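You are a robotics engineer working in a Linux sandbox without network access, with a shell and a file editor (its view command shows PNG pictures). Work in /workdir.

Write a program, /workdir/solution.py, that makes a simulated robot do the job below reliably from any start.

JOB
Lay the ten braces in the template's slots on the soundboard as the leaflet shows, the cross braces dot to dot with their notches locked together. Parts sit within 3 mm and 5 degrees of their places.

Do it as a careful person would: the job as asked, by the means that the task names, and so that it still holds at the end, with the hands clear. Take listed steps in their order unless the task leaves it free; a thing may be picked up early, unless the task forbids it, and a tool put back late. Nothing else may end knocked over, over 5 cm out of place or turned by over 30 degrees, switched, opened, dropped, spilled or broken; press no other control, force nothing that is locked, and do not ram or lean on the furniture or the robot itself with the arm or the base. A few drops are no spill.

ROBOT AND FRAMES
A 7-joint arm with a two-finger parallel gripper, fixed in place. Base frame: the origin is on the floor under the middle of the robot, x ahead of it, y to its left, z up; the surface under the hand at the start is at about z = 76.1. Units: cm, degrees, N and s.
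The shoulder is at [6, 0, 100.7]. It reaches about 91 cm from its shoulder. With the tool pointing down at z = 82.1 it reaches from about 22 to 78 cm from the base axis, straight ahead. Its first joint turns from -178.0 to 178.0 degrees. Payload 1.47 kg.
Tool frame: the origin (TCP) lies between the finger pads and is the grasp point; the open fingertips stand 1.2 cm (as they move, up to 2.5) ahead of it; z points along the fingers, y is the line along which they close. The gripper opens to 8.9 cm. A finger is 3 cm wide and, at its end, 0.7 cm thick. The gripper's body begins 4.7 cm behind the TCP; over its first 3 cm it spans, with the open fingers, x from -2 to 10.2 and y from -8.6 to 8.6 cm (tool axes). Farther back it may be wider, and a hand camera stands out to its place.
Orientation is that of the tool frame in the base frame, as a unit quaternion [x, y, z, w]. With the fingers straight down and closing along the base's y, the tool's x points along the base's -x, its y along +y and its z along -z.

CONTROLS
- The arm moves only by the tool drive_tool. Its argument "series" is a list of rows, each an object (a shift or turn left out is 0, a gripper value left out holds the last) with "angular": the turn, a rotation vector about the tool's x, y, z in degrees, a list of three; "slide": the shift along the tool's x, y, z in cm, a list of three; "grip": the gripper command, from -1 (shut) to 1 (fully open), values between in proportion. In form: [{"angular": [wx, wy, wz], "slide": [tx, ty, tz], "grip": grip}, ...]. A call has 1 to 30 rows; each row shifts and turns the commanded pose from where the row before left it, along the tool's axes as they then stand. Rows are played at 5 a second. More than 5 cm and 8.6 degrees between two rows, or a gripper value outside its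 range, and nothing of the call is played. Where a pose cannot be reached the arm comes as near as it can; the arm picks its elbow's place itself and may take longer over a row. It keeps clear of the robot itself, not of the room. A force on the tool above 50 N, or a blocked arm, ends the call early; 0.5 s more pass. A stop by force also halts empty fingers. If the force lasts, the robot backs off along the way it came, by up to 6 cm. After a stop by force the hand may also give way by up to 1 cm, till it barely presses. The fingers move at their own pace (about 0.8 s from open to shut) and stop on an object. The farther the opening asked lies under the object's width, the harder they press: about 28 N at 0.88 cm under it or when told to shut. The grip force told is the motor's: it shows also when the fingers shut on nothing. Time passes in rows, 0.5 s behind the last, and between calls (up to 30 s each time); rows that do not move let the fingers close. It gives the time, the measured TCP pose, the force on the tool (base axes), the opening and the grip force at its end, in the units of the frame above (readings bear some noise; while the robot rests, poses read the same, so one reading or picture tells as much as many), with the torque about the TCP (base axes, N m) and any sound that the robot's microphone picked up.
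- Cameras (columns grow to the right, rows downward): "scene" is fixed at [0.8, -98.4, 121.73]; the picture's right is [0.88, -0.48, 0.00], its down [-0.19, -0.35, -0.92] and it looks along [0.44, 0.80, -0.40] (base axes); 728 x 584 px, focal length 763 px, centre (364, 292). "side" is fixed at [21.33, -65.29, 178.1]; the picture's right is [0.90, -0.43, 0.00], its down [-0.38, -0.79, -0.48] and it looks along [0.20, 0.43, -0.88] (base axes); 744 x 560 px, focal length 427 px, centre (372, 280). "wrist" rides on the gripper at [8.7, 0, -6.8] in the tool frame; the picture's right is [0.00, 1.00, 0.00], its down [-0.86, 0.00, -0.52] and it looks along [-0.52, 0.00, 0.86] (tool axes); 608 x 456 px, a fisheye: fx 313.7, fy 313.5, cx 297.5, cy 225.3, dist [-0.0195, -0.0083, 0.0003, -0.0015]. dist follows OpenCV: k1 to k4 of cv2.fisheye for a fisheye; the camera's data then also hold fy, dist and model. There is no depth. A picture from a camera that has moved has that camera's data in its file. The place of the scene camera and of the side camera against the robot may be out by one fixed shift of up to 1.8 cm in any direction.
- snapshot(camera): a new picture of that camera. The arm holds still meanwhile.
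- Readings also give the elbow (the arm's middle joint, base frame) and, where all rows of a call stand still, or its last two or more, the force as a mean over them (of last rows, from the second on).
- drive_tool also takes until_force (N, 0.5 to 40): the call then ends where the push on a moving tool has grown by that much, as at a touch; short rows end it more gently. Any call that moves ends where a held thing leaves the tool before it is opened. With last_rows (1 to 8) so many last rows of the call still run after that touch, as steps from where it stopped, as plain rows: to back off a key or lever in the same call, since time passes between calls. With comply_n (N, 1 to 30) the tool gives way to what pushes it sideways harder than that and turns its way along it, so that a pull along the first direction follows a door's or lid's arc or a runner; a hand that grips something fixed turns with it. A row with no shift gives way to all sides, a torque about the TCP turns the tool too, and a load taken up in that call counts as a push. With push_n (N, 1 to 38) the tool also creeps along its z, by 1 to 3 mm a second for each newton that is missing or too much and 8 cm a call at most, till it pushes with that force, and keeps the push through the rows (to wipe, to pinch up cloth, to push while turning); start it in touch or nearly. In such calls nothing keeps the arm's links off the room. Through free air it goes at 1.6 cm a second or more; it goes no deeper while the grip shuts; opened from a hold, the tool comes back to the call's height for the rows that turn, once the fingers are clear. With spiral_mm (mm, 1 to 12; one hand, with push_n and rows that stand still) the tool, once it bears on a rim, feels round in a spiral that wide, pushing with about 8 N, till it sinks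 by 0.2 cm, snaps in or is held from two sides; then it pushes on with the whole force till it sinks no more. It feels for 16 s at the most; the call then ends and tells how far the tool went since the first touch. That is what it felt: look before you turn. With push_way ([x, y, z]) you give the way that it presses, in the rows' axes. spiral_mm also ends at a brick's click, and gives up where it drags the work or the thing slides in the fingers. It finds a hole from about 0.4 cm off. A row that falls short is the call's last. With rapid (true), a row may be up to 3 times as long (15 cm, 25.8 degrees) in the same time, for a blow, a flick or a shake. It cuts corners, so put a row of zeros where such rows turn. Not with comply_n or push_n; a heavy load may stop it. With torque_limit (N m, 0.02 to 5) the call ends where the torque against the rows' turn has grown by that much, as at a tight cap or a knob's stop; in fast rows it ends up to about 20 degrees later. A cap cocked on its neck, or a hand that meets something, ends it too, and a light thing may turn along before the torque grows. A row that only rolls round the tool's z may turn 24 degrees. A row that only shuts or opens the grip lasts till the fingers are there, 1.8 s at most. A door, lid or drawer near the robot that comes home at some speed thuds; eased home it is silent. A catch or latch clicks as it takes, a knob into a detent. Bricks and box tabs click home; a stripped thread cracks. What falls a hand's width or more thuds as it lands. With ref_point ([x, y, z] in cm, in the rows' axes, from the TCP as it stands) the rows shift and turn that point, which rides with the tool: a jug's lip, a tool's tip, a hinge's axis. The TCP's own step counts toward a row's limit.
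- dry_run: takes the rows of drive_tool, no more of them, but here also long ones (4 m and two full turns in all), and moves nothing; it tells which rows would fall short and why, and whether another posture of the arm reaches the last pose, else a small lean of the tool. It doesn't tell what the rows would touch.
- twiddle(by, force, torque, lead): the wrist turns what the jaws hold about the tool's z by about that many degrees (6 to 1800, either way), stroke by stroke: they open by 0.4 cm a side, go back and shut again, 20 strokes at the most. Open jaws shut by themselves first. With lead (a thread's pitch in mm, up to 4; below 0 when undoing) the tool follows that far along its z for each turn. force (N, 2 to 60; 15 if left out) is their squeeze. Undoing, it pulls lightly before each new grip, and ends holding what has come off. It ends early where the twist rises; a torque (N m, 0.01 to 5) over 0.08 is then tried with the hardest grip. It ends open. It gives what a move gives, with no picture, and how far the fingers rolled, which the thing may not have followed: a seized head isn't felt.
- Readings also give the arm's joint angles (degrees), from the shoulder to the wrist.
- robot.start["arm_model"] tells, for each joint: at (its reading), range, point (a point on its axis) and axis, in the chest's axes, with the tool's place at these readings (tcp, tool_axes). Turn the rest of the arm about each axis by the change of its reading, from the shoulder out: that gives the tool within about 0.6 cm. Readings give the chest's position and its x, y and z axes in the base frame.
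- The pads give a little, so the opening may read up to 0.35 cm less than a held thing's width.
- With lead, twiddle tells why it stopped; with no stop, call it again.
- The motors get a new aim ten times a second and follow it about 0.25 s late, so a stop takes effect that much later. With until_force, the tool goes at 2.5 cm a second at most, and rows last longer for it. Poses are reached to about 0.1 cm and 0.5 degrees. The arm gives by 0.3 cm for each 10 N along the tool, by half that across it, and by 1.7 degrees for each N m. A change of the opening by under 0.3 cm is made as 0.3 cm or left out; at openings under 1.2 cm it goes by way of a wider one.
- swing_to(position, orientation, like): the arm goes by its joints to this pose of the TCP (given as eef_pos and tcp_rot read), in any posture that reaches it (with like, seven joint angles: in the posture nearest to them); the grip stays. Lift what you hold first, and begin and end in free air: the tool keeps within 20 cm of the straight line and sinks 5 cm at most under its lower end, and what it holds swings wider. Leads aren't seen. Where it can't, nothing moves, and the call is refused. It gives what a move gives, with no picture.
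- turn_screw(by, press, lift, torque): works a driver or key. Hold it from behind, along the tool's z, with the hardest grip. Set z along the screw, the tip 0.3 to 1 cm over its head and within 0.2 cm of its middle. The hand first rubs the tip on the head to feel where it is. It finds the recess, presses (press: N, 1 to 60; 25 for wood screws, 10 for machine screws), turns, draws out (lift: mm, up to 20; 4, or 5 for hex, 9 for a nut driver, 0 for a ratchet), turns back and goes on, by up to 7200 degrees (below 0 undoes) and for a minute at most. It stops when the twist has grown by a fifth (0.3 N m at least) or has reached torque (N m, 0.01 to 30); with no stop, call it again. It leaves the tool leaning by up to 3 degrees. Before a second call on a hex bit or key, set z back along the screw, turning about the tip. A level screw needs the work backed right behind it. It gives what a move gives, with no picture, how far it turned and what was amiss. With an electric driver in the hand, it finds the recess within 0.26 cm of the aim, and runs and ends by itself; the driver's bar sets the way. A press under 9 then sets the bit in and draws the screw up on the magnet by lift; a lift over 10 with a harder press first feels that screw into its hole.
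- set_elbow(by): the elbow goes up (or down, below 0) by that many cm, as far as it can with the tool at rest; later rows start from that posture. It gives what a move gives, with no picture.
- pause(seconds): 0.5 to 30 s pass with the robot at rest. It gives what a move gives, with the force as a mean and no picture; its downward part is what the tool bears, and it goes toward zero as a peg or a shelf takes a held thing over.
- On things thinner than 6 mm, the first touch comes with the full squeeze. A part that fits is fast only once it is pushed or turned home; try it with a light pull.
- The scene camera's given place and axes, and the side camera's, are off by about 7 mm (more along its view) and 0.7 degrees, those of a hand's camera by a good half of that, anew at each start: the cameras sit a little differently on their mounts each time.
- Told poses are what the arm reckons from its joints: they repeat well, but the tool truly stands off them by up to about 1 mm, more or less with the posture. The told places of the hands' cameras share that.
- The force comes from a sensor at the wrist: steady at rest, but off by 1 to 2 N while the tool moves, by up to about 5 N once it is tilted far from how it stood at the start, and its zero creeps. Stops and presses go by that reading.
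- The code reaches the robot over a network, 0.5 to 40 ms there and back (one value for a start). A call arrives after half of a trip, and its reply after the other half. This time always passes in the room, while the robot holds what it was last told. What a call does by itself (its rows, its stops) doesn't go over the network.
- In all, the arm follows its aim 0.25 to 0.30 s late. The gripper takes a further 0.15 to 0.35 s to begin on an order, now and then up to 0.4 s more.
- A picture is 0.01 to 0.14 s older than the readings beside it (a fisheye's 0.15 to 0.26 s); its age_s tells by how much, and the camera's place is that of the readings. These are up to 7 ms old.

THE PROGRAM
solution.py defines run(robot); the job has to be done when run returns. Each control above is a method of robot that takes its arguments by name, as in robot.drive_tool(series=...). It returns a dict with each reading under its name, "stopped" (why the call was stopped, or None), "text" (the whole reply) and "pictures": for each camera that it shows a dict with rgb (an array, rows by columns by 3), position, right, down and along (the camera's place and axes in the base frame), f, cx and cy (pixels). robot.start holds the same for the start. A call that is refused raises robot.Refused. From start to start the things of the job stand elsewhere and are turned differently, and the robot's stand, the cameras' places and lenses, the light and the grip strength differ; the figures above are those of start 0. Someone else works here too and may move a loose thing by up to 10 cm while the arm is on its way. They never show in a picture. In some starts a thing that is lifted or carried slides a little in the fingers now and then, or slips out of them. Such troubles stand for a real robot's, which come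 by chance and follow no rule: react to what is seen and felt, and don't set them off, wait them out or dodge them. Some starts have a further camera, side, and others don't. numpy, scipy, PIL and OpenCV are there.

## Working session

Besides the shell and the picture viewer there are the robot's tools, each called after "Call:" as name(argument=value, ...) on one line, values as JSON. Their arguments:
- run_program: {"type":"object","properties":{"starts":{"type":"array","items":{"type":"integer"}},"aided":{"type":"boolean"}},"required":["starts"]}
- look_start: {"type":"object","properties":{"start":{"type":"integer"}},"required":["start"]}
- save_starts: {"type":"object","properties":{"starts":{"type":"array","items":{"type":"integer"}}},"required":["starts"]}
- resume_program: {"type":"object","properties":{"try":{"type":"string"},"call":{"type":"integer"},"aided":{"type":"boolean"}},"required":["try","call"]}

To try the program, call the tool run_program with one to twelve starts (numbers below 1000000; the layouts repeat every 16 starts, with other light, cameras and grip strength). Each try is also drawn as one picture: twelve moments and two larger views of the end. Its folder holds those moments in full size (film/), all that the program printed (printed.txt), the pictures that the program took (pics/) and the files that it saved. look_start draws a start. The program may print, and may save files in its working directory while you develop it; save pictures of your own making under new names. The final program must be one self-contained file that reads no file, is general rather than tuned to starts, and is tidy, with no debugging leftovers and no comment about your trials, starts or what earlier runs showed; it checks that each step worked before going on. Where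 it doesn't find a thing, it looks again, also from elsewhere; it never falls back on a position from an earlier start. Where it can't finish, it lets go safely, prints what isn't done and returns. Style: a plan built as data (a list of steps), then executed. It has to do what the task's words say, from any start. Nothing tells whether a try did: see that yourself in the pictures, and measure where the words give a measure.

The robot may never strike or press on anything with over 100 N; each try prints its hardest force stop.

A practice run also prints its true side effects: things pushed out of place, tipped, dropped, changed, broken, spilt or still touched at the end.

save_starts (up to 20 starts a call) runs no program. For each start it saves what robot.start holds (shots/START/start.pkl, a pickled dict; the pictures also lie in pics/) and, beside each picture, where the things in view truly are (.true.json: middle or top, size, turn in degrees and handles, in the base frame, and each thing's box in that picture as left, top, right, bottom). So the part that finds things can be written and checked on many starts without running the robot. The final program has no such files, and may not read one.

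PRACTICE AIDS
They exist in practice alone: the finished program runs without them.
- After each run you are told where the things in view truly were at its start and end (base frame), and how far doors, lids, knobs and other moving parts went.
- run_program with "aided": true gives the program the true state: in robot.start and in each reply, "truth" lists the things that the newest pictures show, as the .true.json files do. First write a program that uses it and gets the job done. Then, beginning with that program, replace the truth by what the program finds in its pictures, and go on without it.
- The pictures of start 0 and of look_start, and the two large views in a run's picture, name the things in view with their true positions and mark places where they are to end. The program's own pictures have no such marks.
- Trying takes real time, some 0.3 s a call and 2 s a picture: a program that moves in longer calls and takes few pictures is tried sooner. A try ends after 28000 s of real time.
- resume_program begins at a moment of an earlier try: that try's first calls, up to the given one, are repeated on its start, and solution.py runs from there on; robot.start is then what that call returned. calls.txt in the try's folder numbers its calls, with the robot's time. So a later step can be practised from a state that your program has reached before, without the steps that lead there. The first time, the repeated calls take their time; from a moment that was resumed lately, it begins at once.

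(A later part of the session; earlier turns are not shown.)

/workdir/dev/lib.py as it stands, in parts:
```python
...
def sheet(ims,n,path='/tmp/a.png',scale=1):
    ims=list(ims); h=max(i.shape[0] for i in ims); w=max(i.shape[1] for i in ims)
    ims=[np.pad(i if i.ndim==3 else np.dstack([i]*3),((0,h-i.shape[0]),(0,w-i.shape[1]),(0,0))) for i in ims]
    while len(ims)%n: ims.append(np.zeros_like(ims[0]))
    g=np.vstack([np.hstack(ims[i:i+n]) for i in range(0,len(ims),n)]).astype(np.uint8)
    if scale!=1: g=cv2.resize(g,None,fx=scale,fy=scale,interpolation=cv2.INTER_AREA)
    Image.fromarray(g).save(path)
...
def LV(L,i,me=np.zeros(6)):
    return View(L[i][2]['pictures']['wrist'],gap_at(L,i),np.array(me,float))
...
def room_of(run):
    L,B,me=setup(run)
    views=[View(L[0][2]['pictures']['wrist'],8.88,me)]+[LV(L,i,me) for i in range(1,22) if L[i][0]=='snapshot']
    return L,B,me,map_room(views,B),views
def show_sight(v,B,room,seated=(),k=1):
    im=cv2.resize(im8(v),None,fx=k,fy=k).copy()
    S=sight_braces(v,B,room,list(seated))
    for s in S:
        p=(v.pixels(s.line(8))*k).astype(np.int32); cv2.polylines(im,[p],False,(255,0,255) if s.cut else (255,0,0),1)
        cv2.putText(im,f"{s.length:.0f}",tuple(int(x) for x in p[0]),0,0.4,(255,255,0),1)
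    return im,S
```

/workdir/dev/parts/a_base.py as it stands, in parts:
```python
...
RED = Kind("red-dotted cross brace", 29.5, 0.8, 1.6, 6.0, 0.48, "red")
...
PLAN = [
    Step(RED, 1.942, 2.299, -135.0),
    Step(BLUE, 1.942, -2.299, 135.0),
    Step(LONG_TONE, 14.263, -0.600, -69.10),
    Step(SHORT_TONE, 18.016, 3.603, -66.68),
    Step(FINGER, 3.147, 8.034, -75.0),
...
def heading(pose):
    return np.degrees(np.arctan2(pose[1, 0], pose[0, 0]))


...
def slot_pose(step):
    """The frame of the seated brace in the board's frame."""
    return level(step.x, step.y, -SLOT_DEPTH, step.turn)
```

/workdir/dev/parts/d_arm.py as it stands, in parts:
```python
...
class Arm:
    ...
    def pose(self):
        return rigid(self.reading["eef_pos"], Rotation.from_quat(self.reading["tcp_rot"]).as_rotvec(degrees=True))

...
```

```bash
cd /workdir; cat dev/parts/b_view.py dev/parts/d_arm.py
```

```text
# ---------------------------------------------------------------- pictures

CAMERA_IN_TOOL = np.array([[0, -0.8557, -0.5175, 8.66], [1, 0, 0, 0], [0, -0.5175, 0.8557, -6.75], [0, 0, 0, 1]])
CAMERA_IN_TOOL[:3, :3] = Rotation.from_matrix(CAMERA_IN_TOOL[:3, :3]).as_matrix()
FINGER_TIP, FINGER_HALF_WIDTH, FULL_GAP = 2.47, 1.5, 8.88
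BODY_EDGE = (2.7, -4.55)
CHANNELS = {"top": (-0.3, 0, 1), "wood": (0.7, 0.3, -0.2), "red": (1, -1, 0), "blue": (-1, 0, 1)}


class View:
    """A picture with its camera. For the wrist camera, gap is the fingers' opening."""

    def __init__(self, picture, gap=None, mount_error=np.zeros(6)):
        self.rgb = np.asarray(picture["rgb"], np.float32)
        self.told = np.eye(4)
        axes = np.array([picture["right"], picture["down"], picture["along"]]).T
        self.told[:3, :3] = Rotation.from_matrix(axes).as_matrix()
        self.told[:3, 3] = picture["position"]
        self.pose = nudged(self.told, mount_error)
        self.tool = self.told @ inverse(CAMERA_IN_TOOL)
        self.gap = gap
        self.focal = np.array([picture["f"], picture.get("fy", picture["f"])])
        self.centre = np.array([picture["cx"], picture["cy"]])
        self.dist = picture["dist"] if picture.get("model") == "fisheye" else None

    def stretch(self, angle):
        return np.polyval([*self.dist[::-1], 1], angle * angle)

    def pixels(self, points, pose=None):
        local = apply(inverse(self.pose if pose is None else pose), points)
        if self.dist is None:
            return local[..., :2] / np.maximum(local[..., 2:], 1e-3) * self.focal + self.centre
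        radius = np.linalg.norm(local[..., :2], axis=-1, keepdims=True) + 1e-9
        angle = np.minimum(np.arctan2(radius, local[..., 2:]), 1.5)
        return local[..., :2] / radius * angle * self.stretch(angle) * self.focal + self.centre

    def sees(self, points):
        """Which points lie in the picture and are not behind the hand."""
        u, v = np.moveaxis(self.pixels(points), -1, 0)
        rows, columns = self.rgb.shape[:2]
        inside = (u > 5) & (u < columns - 6) & (v > 5) & (v < rows - 6)
        if self.gap is None:
            return inside
        inside &= np.hypot(u - columns / 2, v - rows / 2) < 0.505 * columns
        eye = apply(inverse(self.tool), self.pose[:3, 3])
        ray = apply(inverse(self.tool), points) - eye
        tip = np.interp(self.gap, [2.6, 4.4, FULL_GAP], [FINGER_TIP, 2.32, 1.17])
        for x in np.linspace(-FINGER_HALF_WIDTH, FINGER_HALF_WIDTH, 4):
            share = (x - eye[0]) / np.minimum(ray[..., 0], -1e-6)
            across = np.abs(eye[1] + share * ray[..., 1]) - self.gap / 2
            back = tip - eye[2] - share * ray[..., 2]
            outer = np.interp(back, [0, 2, 4.5, 5], [1.1, 1.8, 2.6, 9])
            inner = np.interp(back, [4, 6], [-0.02, -0.02 - 0.25 * self.gap]) - 0.03 * self.gap
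            inside &= ~((share < 1) & (back > -0.25) & (across > inner) & (across < outer))
        body_x, body_z = BODY_EDGE
        return inside & (ray[..., 2] * (eye[0] - body_x) > ray[..., 0] * (eye[2] - body_z))

    def sample(self, image, points):
        """The image's values at a grid of points."""
        uv = self.pixels(points).astype(np.float32)
        return cv2.remap(image, uv[..., 0], uv[..., 1], cv2.INTER_LINEAR)

    def channel(self, name):
        return self.rgb @ np.array(CHANNELS[name], np.float32)

    def greenness(self):
        red, green, blue = np.moveaxis(cv2.GaussianBlur(self.rgb, (0, 0), 1.0), -1, 0)
        return (green - np.maximum(red, blue)) / (green + 15)


# ---------------------------------------------------------------- fitting shapes to a picture's edges


@dataclass
class Edges:
    """Points on a thing's edges. The named channel falls in the direction of the normal."""
    points: np.ndarray
    tangents: np.ndarray
    normals: np.ndarray
    channels: np.ndarray
    tags: np.ndarray

    @staticmethod
    def of(points, tangents, normals, channel, tag=""):
        points = np.atleast_2d(points)
        return Edges(points, np.broadcast_to(tangents, points.shape), np.broadcast_to(normals, points.shape),
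                     np.full(len(points), channel), np.full(len(points), tag))

    @staticmethod
    def flat(points, z, normals, channel, tag=""):
        normals = np.broadcast_to(normals, points.shape)
        normals = np.c_[normals, np.zeros(len(points))]
        return Edges.of(np.c_[points, np.full(len(points), z)], np.cross(normals, (0, 0, 1)), normals, channel, tag)

    @staticmethod
    def circle(x, y, z, radius, count, sign, channel, tag=""):
        radial = direction(np.arange(count) * 360 / count).T
        return Edges.flat((x, y) + radius * radial, z, sign * radial, channel, tag)

    @staticmethod
    def join(parts):
        return Edges(*(np.concatenate(column) for column in zip(*(vars(part).values() for part in parts))))

    def moved(self, pose):
        turn = pose[:3, :3].T
        return Edges(apply(pose, self.points), self.tangents @ turn, self.normals @ turn, self.channels, self.tags)

    def only(self, keep):
        return Edges(*(column[keep] for column in vars(self).values()))


def edge_slopes(view, edges, reach):
    """How steeply the picture falls across each edge, up to reach pixels to either side."""
    at = view.pixels(edges.points)
    along = unit(view.pixels(edges.points + 0.02 * edges.tangents) - at)
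    across = along[:, ::-1] * [-1, 1]
    outward = view.pixels(edges.points + 0.02 * edges.normals) - at
    across *= np.where(np.sum(across * outward, 1) < 0, -1, 1)[:, None]
    shifts = np.arange(-reach - 3, reach + 3.01, 0.25)
    grid = at[:, None, None] + shifts[:, None, None] * across[:, None, None]
    grid = (grid + np.array([-1.5, 0, 1.5])[:, None] * along[:, None, None]).astype(np.float32)
    profiles = np.zeros((len(at), len(shifts)))
    for name in set(edges.channels):
        mine = edges.channels == name
        uv = grid[mine].reshape(mine.sum(), -1, 2)
        values = cv2.remap(view.channel(name), uv[..., 0], uv[..., 1], cv2.INTER_LINEAR,
                           borderMode=cv2.BORDER_REPLICATE)
        profiles[mine] = values.reshape(mine.sum(), -1, 3).mean(2)
    slopes = -4 * gaussian_filter1d(profiles, 3.2, axis=1, order=1)
    return at, across, shifts[11:-11], slopes[:, 11:-11]


def find_edges(view, edges, reach):
    """For each edge point: whether an edge was found near it, where, and its normal in the picture."""
    at, across, shifts, slopes = edge_slopes(view, edges, reach)
    best = 1 + np.argmax(slopes[:, 1:-1], 1)
    before, peak, after = (slopes[np.arange(len(at)), best + k] for k in (-1, 0, 1))
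    found = (peak > 3) & (peak >= before) & (peak >= after)
    shift = shifts[best] + 0.125 * (before - after) / np.minimum(before - 2 * peak + after, -1e-6)
    return found, at + shift[:, None] * across, across


FIXED = 0.002


def fit_edges(tracks, spread, reaches):
    """Finds the parameters that lay edges onto pictures.

    A track is (view, edges, place), where place(parameters) is the pose of the edges' frame.
    spread tells how far each parameter may be from zero. Also gives each point's miss in pixels.
    """
    spread = np.array(spread, float)
    values = np.zeros(len(spread))
    for reach in reaches:
        matches = [find_edges(view, edges.moved(place(values)), reach) for view, edges, place in tracks]
        found = np.concatenate([match[0] for match in matches])

        def misses(trial):
            return np.concatenate([np.sum((view.pixels(apply(place(trial), edges.points)) - at) * across, 1)
                                   for (view, edges, place), (_, at, across) in zip(tracks, matches)])

        miss = misses(values)
        slope = np.array([misses(values + 1e-4 * row) - miss for row in np.eye(len(values))]).T[found] / 1e-4
        change = np.zeros(len(values))
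        for scale in np.geomspace(max(0.4, reach / 2), max(0.4, reach / 6), 4):
            weight = 1 / (scale ** 2 + (miss[found] + slope @ change) ** 2)
            change = -np.linalg.solve(slope.T @ (slope * weight[:, None]) + np.diag(spread ** -2),
                                      slope.T @ (weight * miss[found]) + values / spread ** 2)
        values += change
    return values, np.where(found, np.abs(misses(values)), np.inf)


def hidden_by(view, points, kind, pose, margin=0.15):
    """Which points lie behind a brace."""
    eye = apply(inverse(pose), view.pose[:3, 3])
    ray = apply(inverse(pose), points) - eye
    high = np.array([kind.length / 2, kind.width / 2, kind.height]) + margin
    low = np.array([-high[0], -high[1], -margin])
    ray = np.where(np.abs(ray) < 1e-9, 1e-9, ray)
    first, second = (low - eye) / ray, (high - eye) / ray
    enters, leaves = np.minimum(first, second).max(-1), np.maximum(first, second).min(-1)
    return (enters < leaves) & (enters < 1)


def template_edges():
    parts = []
    for step in PLAN:
        length, width = step.kind.length + SLOT_PLAY_ALONG, step.kind.width + SLOT_PLAY_ACROSS
        along = np.linspace(0.4 - length / 2, length / 2 - 0.4, int(length / 0.35))
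        if step.kind.dot:
            along = along[np.abs(along - NOTCH_AT) > 0.9]
        across = np.linspace(-0.2, 0.2, 5)
        pose = level(step.x, step.y, 0, step.turn)
        for side in (1, -1):
            wall = Edges.flat(np.c_[along, np.full(len(along), side * width / 2)], 0, (0, -side), "top")
            end = Edges.flat(np.c_[np.full(5, side * length / 2), across], 0, (-side, 0), "top")
            parts += [wall.moved(pose), end.moved(pose)]
    parts.append(Edges.circle(*HOLE[:2], 0, HOLE[2], 70, -1, "top", "rim"))
    parts += [Edges.circle(x, y, DOT_RISE, radius, 14, 1, colour) for colour, (x, y, radius) in BOARD_DOTS.items()]
    for start, end in zip(BRIDGE_PLATE, np.roll(BRIDGE_PLATE, -1, 0)):
        share = np.linspace(0.12, 0.88, int(2 * np.linalg.norm(end - start)))[:, None]
        parts.append(Edges.flat(start + share * (end - start), -0.12, unit(end - start)[::-1] * [-1, 1], "wood"))
    points, normals = outline(count=200)
    return Edges.join(parts + [Edges.flat(points, 0, normals, "top", "rim")])


TEMPLATE_EDGES = template_edges()


def visible_template(view, board, braces=()):
    """The template's edges that the view shows well; braces are the (kind, pose) in the way."""
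    edges = TEMPLATE_EDGES.moved(board)
    to_eye = unit(view.pose[:3, 3] - edges.points)
    wall_shows = (edges.tags == "rim") & (np.sum(to_eye * edges.normals, 1) > 0.05)
    keep = view.sees(edges.points) & (to_eye[:, 2] > 0.5) & ~wall_shows
    for kind, pose in braces:
        keep &= ~hidden_by(view, edges.points, kind, pose, 0.25)
    return TEMPLATE_EDGES.only(keep)


def lying_edges(kind, eye):
    """The outline of a brace that lies on its side as seen from the eye, less the edges whose wall shows plainly."""
    x, z = kind.profile()
    corners = np.c_[np.r_[x[0], x, x[-1]], np.zeros(8), np.r_[0, z, 0]]
    parts = []
    for index, (start, end) in enumerate(zip(corners, np.roll(corners, -1, 0))):
        share = np.linspace(0.15, 0.85, 4 + int(2 * np.linalg.norm(end - start)))[:, None]
        tag = {0: "back", 6: "front", 3: "side", 7: "side"}.get(index, "taper")
        along = unit(end - start)
        outward = np.cross(along, (0, 1, 0))
        wall = kind.width * (outward @ (eye - start)) / np.sum((eye - start) ** 2)
        face = (0, np.sign(eye[1]) * kind.width / 2 * (wall < 0), 0)
        if wall < 0.008:
            parts.append(Edges.of(start + share * (end - start) + face, along, outward, "wood", tag))
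    return parts


def standing_edges(kind, eye):
    """The outline of a standing brace's top as seen from the eye, less a side whose wall shows."""
    corner_x, corner_z = kind.profile()
    x = np.linspace(0.12 - kind.length / 2, kind.length / 2 - 0.12, 26 + int(2.5 * kind.length))
    if kind is RED:
        x = x[np.abs(x - NOTCH_AT) > 0.9]
    z = np.interp(x, corner_x, corner_z)
    rise = (np.interp(x + 0.01, corner_x, corner_z) - z) / 0.01
    facing = ((eye[2] - z) - rise * (eye[0] - x)) / np.hypot(eye[2] - z, eye[0] - x) > 0.12
    x, z, tangents = x[facing], z[facing], unit(np.c_[np.ones_like(rise), 0 * rise, rise])[facing]
    parts = [Edges.of(np.c_[x, np.full(len(x), side * kind.width / 2), z], tangents, (0, side, 0), "wood", "side")
             for side in (1, -1) if (side * eye[1] - kind.width / 2) / eye[2] < 0.03]
    across = np.linspace(-0.28, 0.28, 5) * kind.width

    def crosswise(at, height, side, tag):
        outward = np.array([eye[2] - height, 0, at - eye[0]]) * side
        return Edges.of(np.c_[np.full(5, at), across, np.full(5, height)], (0, 1, 0), unit(outward), "wood", tag)

    for side, tag in ((1, "front"), (-1, "back")):
        corner = np.argmax(side * (corner_x - eye[0]) / (eye[2] - corner_z))
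        parts.append(crosswise(corner_x[corner] + 0.02 * side, corner_z[corner], side, tag))
        if side * eye[0] - kind.length / 2 > 0.3 * eye[2]:
            parts.append(crosswise(side * kind.length / 2, 0, side, "foot"))
    if kind.dot:
        parts.append(Edges.circle(DOT_AT, 0, kind.height + DOT_RISE, DOT_RADIUS, 16, 1, kind.dot, "dot"))
    return parts


def brace_edges(view, kind, pose):
    """The brace's edges that the view shows, in the brace's frame."""
    eye = apply(inverse(pose), view.pose[:3, 3])
    edges = Edges.join((lying_edges if abs(pose[2, 1]) > 0.7 else standing_edges)(kind, eye))
    return edges.only(view.sees(apply(pose, edges.points)))


# ---------------------------------------------------------------- the arm

STILL = [{}, {}]
FELL_SHORT = "it fell short"
DOWN = np.diag([1.0, -1, -1, 1])


class Trouble(Exception):
    """A step did not work out."""


def tool_down(turn=0.0, pitch=0.0, roll=0.0):
    """Fingers down, the camera's side toward turn; a pitch above 0 makes the camera look more steeply down."""
    return level(0, 0, 0, turn) @ DOWN @ rigid(turn=(0, pitch, 0)) @ rigid(turn=(roll, 0, 0))


def hand_spheres(gap):
    """Spheres (x, y, z, radius) in the tool's frame that cover the hand."""
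    knuckle = np.interp(gap, [0, FULL_GAP], [4.6, 7.0])
    pairs = [(0, gap / 2 + 0.2, 1.0, 1.7), (0, knuckle, -4.6, 2.0), (0, 3.0, -7.5, 3.4), (0, 2.6, -12, 3.9)]
    singles = [(9.4, 0, -8.0, 2.3), (6, 0, -10.5, 1.5), (-3.5, 0, -9.5, 3.0),
               (0, 0, -16, 4.8), (0, 0, -21, 4.9), (0, 0, -25, 5.0)]
    return np.array(pairs + [(x, -y, z, radius) for x, y, z, radius in pairs] + singles)


class Arm:
    """Moves the arm and keeps its last readings and the pose it was last told to take."""

    def __init__(self, robot):
        self.robot, self.reading = robot, robot.start
        model, chest = robot.start["arm_model"], robot.start["chest position"]
        self.rest = np.array(model["at"])
        self.limits = np.array(model["range"])
        self.points = np.array(model["point"]) + chest
        self.axes = unit(np.array(model["axis"]))
        self.rest_tool = rigid(np.add(model["tcp"], chest),
                               Rotation.from_matrix(np.array(model["tool_axes"]).T).as_rotvec(degrees=True))
        self.base = self.points[0, :2]
        self.aim = self.pose

    @property
    def pose(self):
        return rigid(self.reading["eef_pos"], Rotation.from_quat(self.reading["tcp_rot"]).as_rotvec(degrees=True))

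    @property
    def gap(self):
        return self.reading["finger_gap"]

    @property
    def joints(self):
        return np.array(self.reading["joint angles"])

    def bearing(self, point):
        return np.degrees(np.arctan2(point[1] - self.base[1], point[0] - self.base[0]))

    def forward(self, joints):
        """The tool's pose, and a point on and the direction of each joint's axis."""
        link, points, axes = np.eye(4), [], []
        for point, axis, angle in zip(self.points, self.axes, joints - self.rest):
            points.append(apply(link, point))
            axes.append(link[:3, :3] @ axis)
            turn = rigid(turn=axis * angle)
            turn[:3, 3] = point - apply(turn, point)
            link = link @ turn
        return link @ self.rest_tool, np.array(points), np.array(axes)

    def posture(self, pose):
        """The joint angles, elbow up, that reach the pose with some room to spare, or None."""
        bearing = self.bearing(pose[:3, 3])
        joints = np.array([bearing, 15, 0, 110, 0, 55, wrapped(bearing - heading(pose))])
        free = [0, 1, 3, 4, 5, 6]
        for _ in range(25):
            tool, points, axes = self.forward(joints)
            miss = np.r_[pose[:3, 3] - tool[:3, 3], 30 * cv2.Rodrigues(pose[:3, :3] @ tool[:3, :3].T)[0].ravel()]
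            if np.abs(miss).max() < 1e-3:
                joints[6] = wrapped(joints[6])
                inside = np.all((joints > self.limits[:, 0] + 3) & (joints < self.limits[:, 1] - 3))
                easy = joints[3] > 32 and abs(joints[4]) < 100 and joints[5] > 12 and abs(joints[6]) < 169
                return joints if inside and easy else None
            jacobian = np.c_[np.cross(axes, tool[:3, 3] - points), 30 * axes][free].T
            step = np.degrees(np.linalg.solve(jacobian.T @ jacobian + 0.01 * np.eye(6), jacobian.T @ miss))
            joints[free] += step / max(1, np.abs(step).max() / 25)
        return None

    def spheres(self, joints, gap):
        """Spheres in the base frame that cover the hand and the forearm."""
        tool, points, _ = self.forward(joints)
        hand = hand_spheres(gap)
        forearm = np.linspace(points[3], points[5], 6) - (0, 0, 2)
        return np.r_[apply(tool, hand[:, :3]), forearm], np.r_[hand[:, 3], np.full(6, 7.0)]

    def note(self, reading):
        self.reading = reading
        return reading["stopped"]

    def swing(self, joints, pose=None):
        """Goes by the joints to their pose, or to one near it; gives why the move was stopped, if it was."""
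        pose = self.forward(joints)[0] if pose is None else pose
        target = {"position": pose[:3, 3].tolist(),
                  "orientation": Rotation.from_matrix(pose[:3, :3]).as_quat().tolist()}
        for posture in ({"like": joints.tolist()}, {}):
            try:
                stopped = self.note(self.robot.swing_to(**target, **posture))
            except self.robot.Refused:
                continue
            self.aim = self.pose if stopped else pose
            return stopped
        return self.move(pose)

    def move(self, *poses, step=2.0, force=None):
        """Goes along straight lines through the poses; gives why the move was stopped, if it was."""
        path = [self.aim]
        for pose in poses:
            start, change = path[-1], offset(path[-1], pose)
            count = int(max(np.linalg.norm(change[:3]) / step, np.linalg.norm(change[3:]) / 7)) + 1
            path += [nudged(start, change * (k + 1) / count) for k in range(count)]
        limit = {"until_force": force} if force else {}
        for first in range(0, len(path) - 1, 28):
            part = path[first:first + 29]
            changes = [offset(start, end) for start, end in zip(part, part[1:])]
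            rows = [{"slide": change[:3].tolist(), "angular": change[3:].tolist()} for change in changes]
            stopped = self.note(self.robot.drive_tool(series=rows + STILL, **limit))
            self.aim = part[-1]
            if stopped:
                way = unit(part[-1][:3, 3] - part[0][:3, 3])
                self.aim = rigid(way * (way @ (self.pose[:3, 3] - part[-1][:3, 3]))) @ part[-1]
            if np.any(np.abs(offset(self.aim, self.pose)) > (0.3, 0.3, 0.3, 1.2, 1.2, 1.2)):
                self.aim = self.pose
                return stopped or FELL_SHORT
            if stopped:
                return stopped
        return None

    def feel_for_opening(self, size):
        """Presses down lightly and feels round in a spiral of so many mm till the tool sinks.

        Then the place it got to becomes the aim, so that the arm is left without strain.
        """
        down = -self.aim[2, :3]
        self.note(self.robot.drive_tool(series=STILL, push_n=5, spiral_mm=size, push_way=down.tolist()))
        self.aim = rigid(self.pose[:3, 3] - self.aim[:3, 3]) @ self.aim
        return self.swing(self.joints, self.aim)

    def set_gap(self, gap):
        self.note(self.robot.drive_tool(series=[{"grip": float(np.clip(2 * gap / FULL_GAP - 1, -1, 1))}]))

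    def open_wide(self):
        if self.gap < FULL_GAP - 0.5:
            self.set_gap(FULL_GAP)
```

```bash
cd /workdir; cat dev/lib.py dev/harness.py dev/x_drop.py dev/tr.sh dev/rep.sh dev/drops.py dev/replay.py dev/final_state.py
```

```text
import glob,pickle,json,sys,time
from PIL import Image
for _f in sorted(glob.glob('/workdir/dev/parts/*.py')):
    exec(compile(open(_f).read(),_f,'exec'))
np.set_printoptions(suppress=True,linewidth=200,precision=3)
def load(run): return pickle.load(open(f'/workdir/runs/{run}/log.pkl','rb'))
def truth(i):
    return json.load(open(f'/workdir/shots/{i%16}/pics/000_side.true.json'))['things']
def draw(view,pts,ok=None,k=2,im=None):
    if im is None: im=cv2.resize(np.clip(view.rgb,0,255).astype(np.uint8),None,fx=k,fy=k,interpolation=cv2.INTER_CUBIC)
    for j,p in enumerate(view.pixels(pts)):
        cv2.circle(im,(int((p[0]+.5)*k),int((p[1]+.5)*k)),1,(0,255,0) if ok is None or ok[j] else (255,0,255),-1)
    return im
def sheet(ims,n,path='/tmp/a.png',scale=1):
    ims=list(ims); h=max(i.shape[0] for i in ims); w=max(i.shape[1] for i in ims)
    ims=[np.pad(i if i.ndim==3 else np.dstack([i]*3),((0,h-i.shape[0]),(0,w-i.shape[1]),(0,0))) for i in ims]
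    while len(ims)%n: ims.append(np.zeros_like(ims[0]))
    g=np.vstack([np.hstack(ims[i:i+n]) for i in range(0,len(ims),n)]).astype(np.uint8)
    if scale!=1: g=cv2.resize(g,None,fx=scale,fy=scale,interpolation=cv2.INTER_AREA)
    Image.fromarray(g).save(path)
def trace(*a): print(*a)

def gap_at(L,i):
    while not (isinstance(L[i][2],dict) and 'finger_gap' in L[i][2]): i-=1
    return L[i][2]['finger_gap']
def LV(L,i,me=np.zeros(6)):
    return View(L[i][2]['pictures']['wrist'],gap_at(L,i),np.array(me,float))
def im8(v): return np.clip(v.rgb,0,255).astype(np.uint8)
import re
def setup(run):
    l=[x for x in open(f'/workdir/runs/{run}/trace.txt') if '] board [' in x][-1]
    n=[float(x) for x in re.findall(r'-?\d+\.\d*(?:e-?\d+)?',l.split('board')[1])]
    return load(run),level(*n[:4]),np.array(n[4:10])
def room_of(run):
    L,B,me=setup(run)
    views=[View(L[0][2]['pictures']['wrist'],8.88,me)]+[LV(L,i,me) for i in range(1,22) if L[i][0]=='snapshot']
    return L,B,me,map_room(views,B),views
def show_sight(v,B,room,seated=(),k=1):
    im=cv2.resize(im8(v),None,fx=k,fy=k).copy()
    S=sight_braces(v,B,room,list(seated))
    for s in S:
        p=(v.pixels(s.line(8))*k).astype(np.int32); cv2.polylines(im,[p],False,(255,0,255) if s.cut else (255,0,0),1)
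        cv2.putText(im,f"{s.length:.0f}",tuple(int(x) for x in p[0]),0,0.4,(255,255,0),1)
    return im,S

# ---- development harness
import pickle as _pickle, sys as _sys, time as _time, traceback as _tb
np.set_printoptions(suppress=True, linewidth=250, precision=3)
_TRACE = open("trace.txt", "w")
def _fmt(a):
    if isinstance(a, dict): return "{" + " ".join(f"{k}:{v:.2f}" for k, v in sorted(a.items())) + "}"
    return str(a)
class _Rec:
    def __init__(s, robot):
        s._r = robot; s.start = robot.start; s.Refused = robot.Refused; s.log = [("start", {}, robot.start)]; s.pics = 0
    def __getattr__(s, name):
        def call(**k):
            try: r = getattr(s._r, name)(**k)
            except s.Refused as e:
                s.log.append((name, k, str(e))); trace("REFUSED", name, e); raise
            s.log.append((name, k, r))
            if name == "snapshot": s.pics += 1
            if r.get("stopped") and "as much as was asked" not in r["stopped"]: trace("STOPPED", name, r["stopped"])
            for line in r.get("text", "").splitlines():
                if any(w in line for w in ("thud", "click", "sound", "heard", "short")): trace("TEXT", line)
            return r
        return call
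_REC = None
def trace(*a):
    print(f"[{len(_REC.log) - 1}|{_REC.pics}]", *map(_fmt, a), file=_TRACE, flush=True)
_run = run
def run(robot):
    global _REC
    _REC = _Rec(robot); t0 = _time.time()
    try: _run(_REC)
    except Exception: trace(_tb.format_exc()); raise
    finally:
        trace("END real", round(_time.time() - t0), "cpu", round(_time.process_time()))
        _pickle.dump(_REC.log, open("log.pkl", "wb"))

_lay = Job.lay
_dropped = set()
def _drop_lay(self, step):
    index = PLAN.index(step)
    rng = np.random.default_rng(int(abs(self.robot.start["eef_pos"][0] * 100 + self.robot.start["eef_pos"][1] * 1e4)) + index + SEED)
    if step in _dropped or rng.random() > (0.3 if step.kind is FINGER else 0.65):
        return _lay(self, step)
    _dropped.add(step)
    seat, beside = self.choose_seat(step)
    goal = self.arm.posture(self.board @ seat @ beside @ inverse(self.in_hand))
    self.rise()
    route = self.route(goal)
    for joints in route[:-1]: self.carry(joints)
    start, share = self.arm.joints, rng.uniform(0.3, 1.0)
    self.carry(start + share * (goal - start))
    since = self.arm.pose
    ahead = self.arm.forward(start + (share + 0.05) * (goal - start))[0]
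    way = unit(offset(since, ahead)[:3] * (1, 1, 0))
    self.arm.note(self.robot.drive_tool(series=[{"slide": (way * 0.5).tolist(), "grip": -0.5}] + [{"slide": (way * 1.8).tolist()}] * 4 + [{"grip": -1}] + [{}] * 4))
    self.arm.aim = self.arm.pose
    trace("DROPPED", step.kind.name, apply(inverse(self.board), since[:3, 3]), self.arm.gap)
    self.check(None, since)
    raise Trouble("experiment: still held")
Job.lay = _drop_lay
SEED = 0
#!/bin/bash
awk -F'[][|]' -v a=$2 -v b=$3 '$2>=a && $2<=b' /workdir/runs/$1/trace.txt | grep -v "${4:-push on}" | grep -v "STOPPED drive_tool the push" | sed 's/  */ /g' | cut -c1-${5:-170}
#!/bin/bash
# brief report of a batch
for d in /workdir/runs/$1_start*; do echo "--- $(basename $d) $(tail -1 $d/trace.txt)"; grep -E "TROUBLE|slid |thud|fallen|set down|turned|Error|STOPPED" $d/trace.txt | grep -v "push on\|until_force" | cut -c1-150 | head -${2:-12}; echo "blocked: $(grep DOWN $d/trace.txt | grep -E ' [1-9] \[' | awk '{print $3,$6=="["?$5:$5 $6}' | cut -c1-12 | tr '\n' ';')"; done
import sys,glob,pickle,re
for p in sys.argv[1:]:
  for d in sorted(glob.glob(f'/workdir/runs/{p}_start*')):
    L=pickle.load(open(d+'/log.pkl','rb')); print('---',d[-11:]); cur=None
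    for l in list(open(d+'/trace.txt'))+['[9999|0] ===== end']:
        m=re.match(r'\[(\d+)\|',l)
        if not m: 
            if 'Error' in l: print(l)
            continue
        i=int(m.group(1)); w=l.split()[1]
        if w=='DROPPED':
            if cur: print(cur)
            k=l.split()[2]; seen=None
            for j in range(i+1,len(L)):
                if L[j][0]=='snapshot':
                    import numpy as np
                    e=np.array(L[i][2]['eef_pos']); T=[t for t in L[j][2].get('truth',[]) if t['name'].startswith(k) and (t['tilt']>0 or k!='finger' or t['foot_top_z'][0]!=76.1)]
                    if T: t=min(T,key=lambda t:np.linalg.norm(np.array(t['centre'])-e)); seen=(t['tilt'],t['foot_top_z']); break
            cur=f"{i} {k[:6]} at {re.findall(r'-?\d+(?=\.)',l.split('[')[2])[:2]} {seen}:"
        elif cur:
            if w in('fallen','turned','set','TROUBLE') and 'set [' not in l and 'slipped' not in l: cur+=' '+(w if w!='TROUBLE' else 'T:'+l.split('TROUBLE')[1].strip()[:22].replace(' ','_'))
            if w=='seated': print(cur,'SEATED',i); cur=None
    if cur: print(cur,'UNRESOLVED')
"""replay a run's own solution.py on its log; dump held measurements"""
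import sys,pickle,os,glob,numpy as np
def replay(run,hook):
    L=pickle.load(open(f'/workdir/runs/{run}/log.pkl','rb'))
    src=open(f'/workdir/runs/{run}/solution.py').read().split('# ---- development harness')[0]
    import types
    m=types.ModuleType('sol'); sys.modules['sol']=m; G=m.__dict__
    exec(compile(src,'sol','exec'),G); G['trace']=lambda *a:None; G['print']=lambda *a:None
    class R:
        start=L[0][2]; i=0
        class Refused(Exception): pass
        def __getattr__(s,n):
            def call(**k):
                R.i+=1
                assert L[R.i][0]==n,(R.i,n,L[R.i][0])
                if isinstance(L[R.i][2],str): raise R.Refused(L[R.i][2])
                return L[R.i][2]
            return call
    hook(G,R,L)
    G['run'](R())
if __name__=='__main__':
    out=[]
    for run in sys.argv[2:]:
        def hook(G,R,L):
            J=G['Job']; nm,mh=J.note_marks,J.measure_held
            st={}
            def tr(i,name):
                T=[t for t in L[i][2].get('truth',[]) if t['name'].startswith(name[:4])]
                j=i
                while not isinstance(L[j][2],dict) or 'eef_pos' not in L[j][2]: j-=1
                e=np.array(L[j][2]['eef_pos'])
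                if not T: return None
                t=min(T,key=lambda t:np.linalg.norm(np.array(t['centre'])[:2]-e[:2])); return e[2]-t['centre'][2],t['foot_top_z'][1]-t['foot_top_z'][0],t['tilt']
            def note(s,view):
                before=s.in_hand.copy(); nm(s,view)
                st['c']=dict(run=run,i=R.i,kind=s.held.name,before=before,in_hand=s.in_hand.copy(),me=s.mount_error,gap=view.gap,pic=L[R.i][2]['pictures']['wrist'],truth=tr(R.i,s.held.name),looks=[]); out.append(st['c'])
            def meas(s,view):
                st['c']['looks'].append((R.i,L[R.i][2]['pictures']['wrist'],tr(R.i,s.held.name)))
                return mh(s,view)
            J.note_marks,J.measure_held=note,meas
        try: replay(run,hook)
        except Exception as e: print(run,repr(e))
    for c in out: c['looks']=c['looks'][:2]
    pickle.dump(out,open(sys.argv[1],'wb')); print(len(out))
"""true end state of each aided run: tilt and height of every brace"""
import sys,glob,pickle
for p in sys.argv[1:]:
  for d in sorted(glob.glob(f'/workdir/runs/{p}_start*')):
    L=pickle.load(open(d+'/log.pkl','rb')); last={}
    T=[x[2]['truth'] for x in L if isinstance(x[2],dict) and x[2].get('truth')]
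    if not T: continue
    B=[t for t in T[-1] if 'leaflet' not in t['name'] and 'foot_top_z' in t]
    print(d[-11:],len(B),'seen; odd:',[(t['name'][:6],t['tilt'],t['foot_top_z']) for t in B if t['tilt']>0 or t['foot_top_z'][0]!=76.1 or t['foot_top_z'][1]>76.16+t['size'][2]+0.06])
```

```bash
cd /workdir; dev/tr.sh 028_start33 105 175 "identify" 230 | head -50; cat runs/028_start33/printed.txt; ls runs/028_start33 runs/028_start33/pics | head -30
```

```text
[105|24] closed None 0.79 [ 0.028 -0.018 -0.022 -0.105 -0.046 -0.037] [-0.4, 0.1, -0.1]
[106|25] held [-0.007 -0.071 0. -0. -0. -0.027] {dot:1.00 side:1.00}
[111|25] DROPPED blue-dotted cross brace [ 1.884 -4.782 6.154] 0.0
[111|25] TROUBLE it slipped out of the fingers
[124|29] board seen [ 0.019 -0.003 0.007 -0.074 0.171 0.091] 898 0.85
[124|29] board seen [-0.014 -0.005 -0.004 0.042 0.033 0.013] 980 0.83
[124|29] board seen [ 0.028 -0.004 -0.012 0.08 -0.014 0.014] 1027 0.85
[124|29] board seen [ 0.036 0.051 0.01 -0.018 -0.009 0.006] 962 0.86
[124|29] verify red-dotted cross brace [-0.107 0.056 0.124 -0.146 0.076 -0.055] 471 0.97
[124|29] ===== blue-dotted cross brace 198.4
[127|30] sightings 9 (38.8,43.8,98 L21.8B) (40.9,28.5,98 L7.0cB)
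[130|31] sightings 9 (40.9,29.1,98 L7.4B) (50.9,10.6,-154 L4.7)
[133|32] sightings 9 (53.2,-0.0,167 L14.3) (50.8,10.7,-155 L4.7)
[136|33] sightings 10 (104.6,17.3,-135 L49.2c)
[139|34] sightings 11 
[142|35] sightings 11 
[145|36] sightings 11 
[148|37] sightings 11 
[151|38] sightings 9 (67.6,23.8,54 L20.2) (78.5,22.1,-172 L4.7)
[154|39] sightings 10 (42.5,27.9,93 L6.9B)
[157|40] sightings 10 
[160|41] sightings 10 
[163|42] sightings 10 
[166|43] sightings 9 (6.0,71.6,129 L18.9)
[169|44] sightings 10 
[172|45] sightings 8 (74.7,0.1,-159 L14.3) (78.7,22.1,-172 L4.8)
[175|46] sightings 10 (90.3,3.0,-135 L38.8c)
[175|46] TROUBLE it was not found, or could not be taken
The red-dotted cross brace: it slipped out of the fingers.
The blue-dotted cross brace: it slipped out of the fingers.
The blue-dotted cross brace: it was not found, or could not be taken.
The blue-dotted cross brace: it was not found, or could not be taken.
The blue-dotted cross brace: it was not found, or could not be taken.
The blue-dotted cross brace: it was not found, or could not be taken.
The blue-dotted cross brace: it was not found, or could not be taken.
The blue-dotted cross brace: it was not found, or could not be taken.
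Stopping: the blue-dotted cross brace could not be laid.
Not laid: blue-dotted cross brace, long tone bar, short tone bar, finger brace, finger brace, finger brace, finger brace, wide transverse brace, narrow transverse brace.
runs/028_start33:
calls.txt
film
film.png
log.pkl
pics
printed.txt
solution.py
trace.txt

runs/028_start33/pics:
000_scene.json
000_scene.png
000_side.json
000_side.png
000_wrist.json
000_wrist.png
003_wrist.json
003_wrist.png
007_wrist.json
007_wrist.png
011_wrist.json
011_wrist.png
015_wrist.json
015_wrist.png
019_wrist.json
019_wrist.png
022_wrist.json
022_wrist.png
026_wrist.json
```

```bash
cd /workdir; cat > /tmp/t1.py <<'E'
exec(open('/workdir/dev/lib.py').read())
L,B,me,room,views=room_of('028_start33')
seated=[(RED,B@slot_pose(PLAN[0]))]
ims=[]
for i in [i for i in range(112,131) if L[i][0]=='snapshot']:
    v=LV(L,i,me); im,S=show_sight(v,B,room,seated); ims.append(im)
    print(i,[(np.round(s.pose[:2,3],1),round(heading(s.pose)),round(s.length,1),s.cut,s.on_board,s.dot) for s in S if s.on_board])
print([t for t in L[127][2]['truth'] if 'blue' in t['name']])
sheet(ims,3)
E
python3 /tmp/t1.py
```

```text
115 [(array([38.8, 43.8]), 98, np.float64(21.8), False, True, ''), (array([40.9, 28.5]), 98, np.float64(7.1), False, True, '')]
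118 [(array([39.2, 39.6]), 97, np.float64(30.3), False, True, '')]
121 [(array([39.1, 43.9]), 100, np.float64(21.8), False, True, ''), (array([41.5, 28.6]), 96, np.float64(7.1), False, True, '')]
124 [(array([38.9, 43.3]), 98, np.float64(19.4), True, True, ''), (array([40.9, 29.1]), 98, np.float64(7.4), False, True, '')]
127 [(array([38.8, 43.8]), 98, np.float64(21.8), False, True, ''), (array([40.9, 28.5]), 98, np.float64(7.0), True, True, '')]
130 [(array([38.8, 44.1]), 98, np.float64(20.9), False, True, ''), (array([40.9, 29.1]), 98, np.float64(7.4), False, True, '')]
[{'name': 'blue-dotted cross brace', 'centre': [39.3, 40.2, 78.2], 'size': [29.5, 0.8, 1.6], 'yaw': -82.0, 'tilt': 3, 'foot_top_z': [76.5, 79.9]}]
```

View /tmp/a.png

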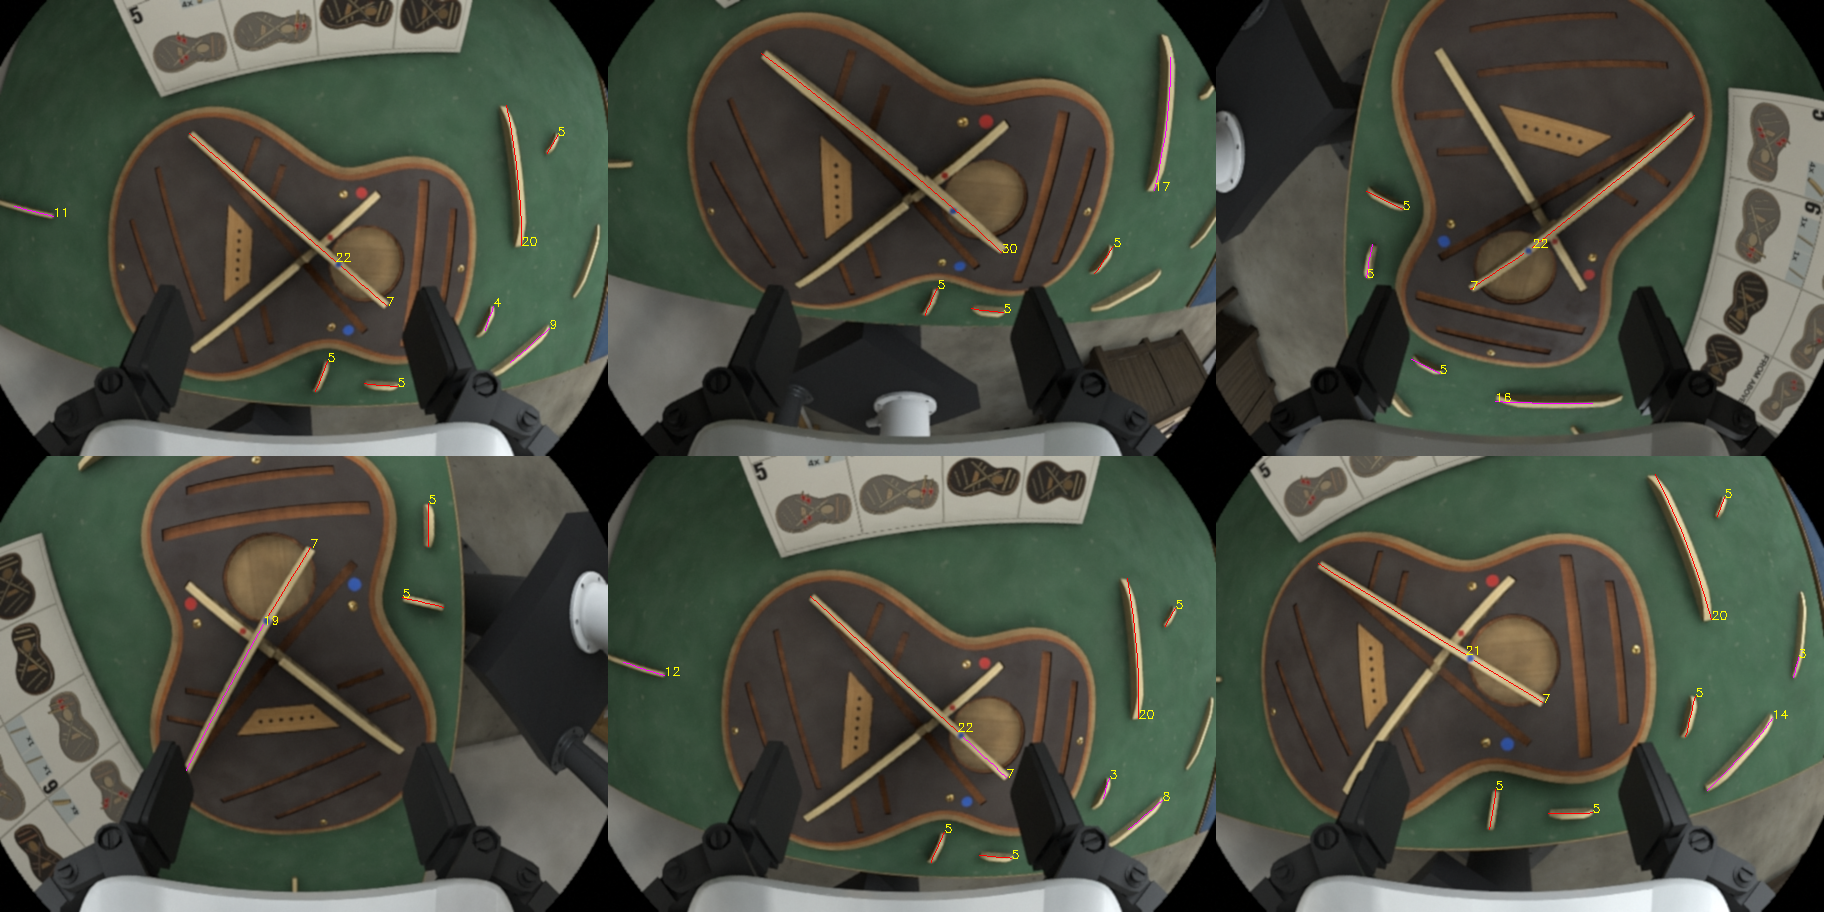

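```bash
cd /workdir; dev/tr.sh 028_start41 220 330 "identify\|board seen\|verify" 200 | head -40; cat dev/x_tip.py
```

```text
[222|53] DROPPED short tone bar [-7.152 -5.071 5.679] 0.0
[222|53] TROUBLE it slipped out of the fingers
[235|57] ===== short tone bar 369.3
[238|58] sightings 6 (46.6,33.7,-173 L14.0B) (71.1,38.0,53 L14.4)
[244|60] fallen [53.781 34.473 77.014] [39.462 32.844 77.102]
[244|60] grasp 14.74 False [ -2.641 0. -4.051 0. -18. 0. ] [ 0. 9.42 -179.753] [36.11 44.042 0. 80.169 4.11 74.706 28.816]
[252|60] closed None 0.0 [ 0.038 -0.042 -0.489 0.042 0.249 -0.133] [0.0, 1.0, 4.5]
[253|60] STOPPED drive_tool stopped in row 3: the held thing left the tool; the commanded pose is now the measured one
[257|61] sightings 7 (46.7,33.9,179 L14.3B)
[263|63] fallen [53.887 33.798 77.071] [39.479 33.945 77.067]
[263|63] grasp 6.95 False [ 0.6 0. -2.59 0. 0. 0. ] [ -0. 0. -180.] [ 40.173 24.729 0. 115.604 -0.023 39.655 40.786]
[271|63] closed None 0.0 [ 0.048 -0.013 -1.051 0.115 0.097 -0.127] [-0.5, 0.7, -0.3]
[276|64] sightings 7 (46.6,33.9,179 L14.1B)
[279|65] sightings 7 
[282|66] sightings 7 
[285|67] sightings 7 
[288|68] sightings 4 (71.1,38.1,53 L14.4) (61.4,18.4,157 L4.8) (53.9,13.7,-139 L4.9)
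[291|69] sightings 5 (62.2,8.1,46 L20.2) (53.7,13.5,-139 L4.9)
[294|70] sightings 7 
[297|71] sightings 6 (71.2,38.3,53 L14.3)
[300|72] sightings 7 
[303|73] sightings 7 
[306|74] sightings 6 (73.0,4.1,-145 L4.8)
[309|75] sightings 7 
[312|76] sightings 7 
[315|77] sightings 7 
[318|78] sightings 7 
[324|80] fallen [53.773 33.833 77.073] [39.321 33.953 76.958]
[324|80] grasp 6.54 False [ 0. 0. -2.59 0. 0. 0. ] [ 0. 0. -180.] [ 39.958 25.159 0. 115.111 -0.472 39.384 40.807]

def tip_over(job, kind, way):
    job.fetch(kind)
    job.set_down(kind)
    job.fetch(kind)
    here = job.arm.pose @ job.in_hand
    brace = level(here[0, 3], here[1, 3], job.room.table[2, 3] + 0.2, heading(here))
    tool = brace @ inverse(job.in_hand)
    job.move(raised(tool, 1), tool, step=0.5)
    job.held = None
    job.arm.set_gap(5)
    job.lost_at = here[:3, 3]
    job.move(raised(job.arm.aim, kind.height - 0.2 - 0.95 - 0.2))
    job.move(nudged(job.arm.aim, (0, way * 3.6, 0, 0, 0, 0)), step=1.2)
    job.move(raised(job.arm.aim, 5))

def run(robot):
    job = Job(robot)
    job.survey(job.find_board())
    sets = [((0, 1), (1, -1), (8, 1), (3, -1)), ((2, -1), (9, -1), (8, -1), (5, 1))]
    for index, way in sets[int(robot.start["eef_pos"][1] > 0)]:
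        step = PLAN[index]
        trace("=====", step.kind.name, job.arm.reading["time_s"])
        try:
            tip_over(job, step.kind, way)
            job.search(step.kind)
            if step.kind is FINGER:
                job.sightings = [s for s in job.sightings if s.misfit(step.kind) > 1 or s is job.candidates(step.kind)[0]]
                job.search = lambda kind: None
            job.fetch(step.kind)
            job.lay(step)
        except Trouble as t:
            trace("TROUBLE", t)
            if job.held: job.set_down(step.kind)
        job.__dict__.pop("search", None)
```

```bash
cd /workdir; dev/tr.sh 028_start37 480 800 "identify\|board seen\|verify\|hover" 200 | head -70
```

```text
[483|112] closed None 0.65 [ 0.039 0.06 -0.028 0.134 -0.186 -0.015] [-0.2, 0.4, 0.2]
[484|113] held [-0.104 -0.043 0. 0. -0. -0.006] {foot:1.00 front:1.00 side:1.00}
[493|115] same [ 0. 0. -0. 0. 0. 0.] {foot:1.00 front:1.00 side:1.00}
[495|116] same [ 0. 0. -0. -0. 0. 0.] {foot:1.00 front:1.00 side:1.00}
[496|116] DOWN finger brace 0 [ 0.225 -0.021 0.44 0.07 -0.356 0.38 ] [0.2, 0.3, 1.1]
[497|116] STOPPED drive_tool stopped in row 2: it sank and bears again, or is held from two sides; the commanded pose is now the measured one
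[498|116] spiral [ 0.021 0.024 0.011 0. -0. 0.251] [0.2, 1.0, 0.8]
[502|117] seated [-0.122 0.05 0.012 0.268 -0. -0.257] {back:1.00 foot:0.00 front:1.00 side:1.00}
[502|117] ===== finger brace 763.4
[506|118] sightings 2 (37.4,-1.6,149 L4.7cB) (40.3,-19.2,155 L4.4B)
[512|120] fallen [ 42.671 -20.722 76.693] [ 38.312 -18.759 76.71 ]
[512|120] grasp 3.01 False [ 0. 0. -2.59 0. 0. 0. ] [ 0. -0. -180.] [-29.786 6.421 0. 143.808 -0.043 29.96 -5.504]
[520|120] closed None 1.37 [ 0.004 -0.04 -0.038 0.064 -0.049 0.107] [0.4, 0.3, 0.4]
[522|120] set down [ 58.457 -19.701 73.812] -24.349364475738778
[526|120] set [ 0.03 -0.005 -0.15 0.024 0.112 -0.112]
[530|120] REFUSED swing_to it found no way there; nothing moved
[537|122] fallen [39.553 -2.98 76.943] [35.348 -0.478 77.06 ]
[537|122] grasp 4.78 False [-0.6 0. -2.59 0. 0. 0. ] [ 0. 0. -180.] [ -3.913 -6.085 0. 158.146 1.272 29.168 25.723]
[545|122] closed None 1.37 [-0.024 -0.033 -0.223 0.218 0.012 -0.013] [0.4, 0.2, 0.0]
[547|122] set down [37.498 19.276 73.812] -30.738721343670488
[551|122] set [-0.007 -0.064 -0.065 0.191 -0.171 0.003]
[553|122] grasp 0.12 True [ 0. 0. -3.22 0. 0. 0. ] [0. 0. 0.] [ 31.474 4.964 0. 149.925 -0.006 25.102 62.22 ]
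[558|123] grasp 1.26 True [ 0.049 0. -2.936 0. -6. 0. ] [-11.04 -0. -0. ] [ 30.433 3.291 0. 154.398 34.905 18.564 28.301]
[564|124] closed None 1.37 [-0.029 -0.037 -0.02 -0.262 0.182 -0.257] [0.7, 0.0, 0.3]
[571|124] STOPPED drive_tool stopped in row 4: the held thing left the tool; the commanded pose is now the measured one
[571|124] TEXT heard: thud
[571|124] TROUBLE it slipped out of the fingers
[584|128] ===== finger brace 898.7
[587|129] sightings 2 (58.0,-19.2,153 L4.9c) (47.3,22.6,99 L4.8)
[587|129] grasp 0.14 True [ 0. 0. -3.22 0. 0. 0. ] [0. 0. 0.] [ 28.68 19.468 0. 128.36 -0.004 32.163 -70.527]
[591|130] grasp 0.11 True [ 0. 0. -2.781 0. 0. 0. ] [11.04 0. 0. ] [ 28.546 16.382 0. 138.31 -14.127 15.333 -56.993]
[597|131] closed None 1.37 [-0.03 0.067 -0.021 0.118 0.151 -0.108] [0.6, 0.4, 0.5]
[606|131] up 1.37 [ -0.043 -69.121 20.879] [ 4.6 42.4 -5.2 107.5 74. 126.6 -60.1]
[609|132] turned 0.0
[611|133] TROUBLE it slipped out of the fingers
[624|137] ===== finger brace 957.6
[627|138] sightings 2 (58.0,-19.2,153 L4.9c)
[630|139] sightings 2 (58.5,-19.7,155 L4.9) (43.0,-4.1,167 L2.4cB)
[630|139] grasp 0.01 True [ 0. 0. -3.22 0. 0. 0. ] [ -0. -0. -180.] [-20.535 32.575 0. 106.609 -0.003 40.808 4.086]
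[634|140] grasp 0.02 True [ 0. 0. -2.781 -0. -0. -180. ] [11.04 -0. 0. ] [-24.295 33.052 0. 106.819 16.882 41.229 -12.129]
[640|141] closed None 1.37 [ 0.028 0. -0.033 -0.122 -0.045 -0.191] [0.5, 0.5, 0.7]
[649|141] up 1.37 [-0.037 69.172 20.828] [-11.2 51.3 -22.1 96.3 -68.1 111.5 49.1]
[652|142] turned 0.0
[654|143] TROUBLE it slipped out of the fingers
[656|143] TEXT heard: thud
[667|147] ===== finger brace 1020.1
[670|148] sightings 2 (49.4,-38.1,-177 L20.2) (41.7,-35.0,-179 L4.5c)
[673|149] sightings 2 (49.5,-38.1,-177 L20.1) (41.7,-34.9,-180 L4.6)
[673|149] grasp 28.88 True [ 0. 0. -3.22 0. 0. 0. ] [ -0. -0. -180.] [-44.281 23.461 0. 121.908 -0.004 34.623 -44.301]
[677|150] grasp 30.51 True [ 0. 0. -2.781 -0. -0. -180. ] [11.04 0. 0. ] [-47.205 28.292 0. 113.114 10.349 47.117 -54.164]
[683|151] closed None 0.0 [ 0.059 0.002 -1.349 0.096 -0.115 0.122] [0.7, 0.2, -0.1]
[688|152] sightings 2 (49.4,-38.2,-177 L20.2) (41.8,-34.8,-180 L4.6c)
[688|152] grasp 29.02 True [ 0. 0. -3.22 0. 0. 0. ] [ -0. -0. -180.] [-44.255 23.447 0. 121.931 -0.004 34.614 -44.65 ]
[692|153] grasp 30.41 True [ 0. 0. -2.781 -0. -0. -180. ] [11.04 -0. -0. ] [-47.201 28.337 0. 113.029 10.273 47.192 -54.429]
[698|154] closed None 0.0 [ 0.043 -0.005 -1.358 0.096 -0.182 -0.106] [0.6, 0.5, -0.1]
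[703|155] sightings 3 (41.7,-34.9,180 L4.7)
[706|156] sightings 3 (41.4,-3.5,159 L4.6B)
[712|158] fallen [43.786 -4.439 76.947] [39.215 -2.744 77.289]
[712|158] grasp 3.03 False [ 0. 0. -2.59 0. 0. 0. ] [ 0. -0. -180.] [ -6.221 1.425 0. 148.298 1.734 34.167 12.656]
[720|158] closed None 1.37 [-0.021 -0.055 -0.157 -0.146 -0.042 -0.056] [0.8, 0.5, -0.1]
[722|158] set down [ 59.582 -15.622 73.812] -20.281903539906466
[726|158] set [-0.013 -0. -0.271 0.113 -0.02 -0.133]
[728|158] grasp 0.01 True [ 0. 0. -3.22 0. 0. 0. ] [ 0. 0. -0.] [-16.258 32.185 0. 107.276 -0.003 40.53 4.029]
[733|159] grasp 0.02 True [ 0. 0. -2.781 0. 0. 0. ] [-11.04 0. -0. ] [-20.009 32.68 0. 107.455 16.97 40.979 -12.257]
[739|160] closed None 1.37 [-0.022 -0.003 -0.043 -0.077 0.014 -0.052] [0.6, 0.6, 0.2]
[748|160] up 1.37 [-0.13 68.67 21.33] [ 47.6 49.4 5.2 95.2 -81.7 126.6 52.6]
[751|161] turned 0.0
[753|162] TROUBLE it slipped out of the fingers
[755|162] TEXT heard: thud
[766|166] ===== finger brace 1166.7
```

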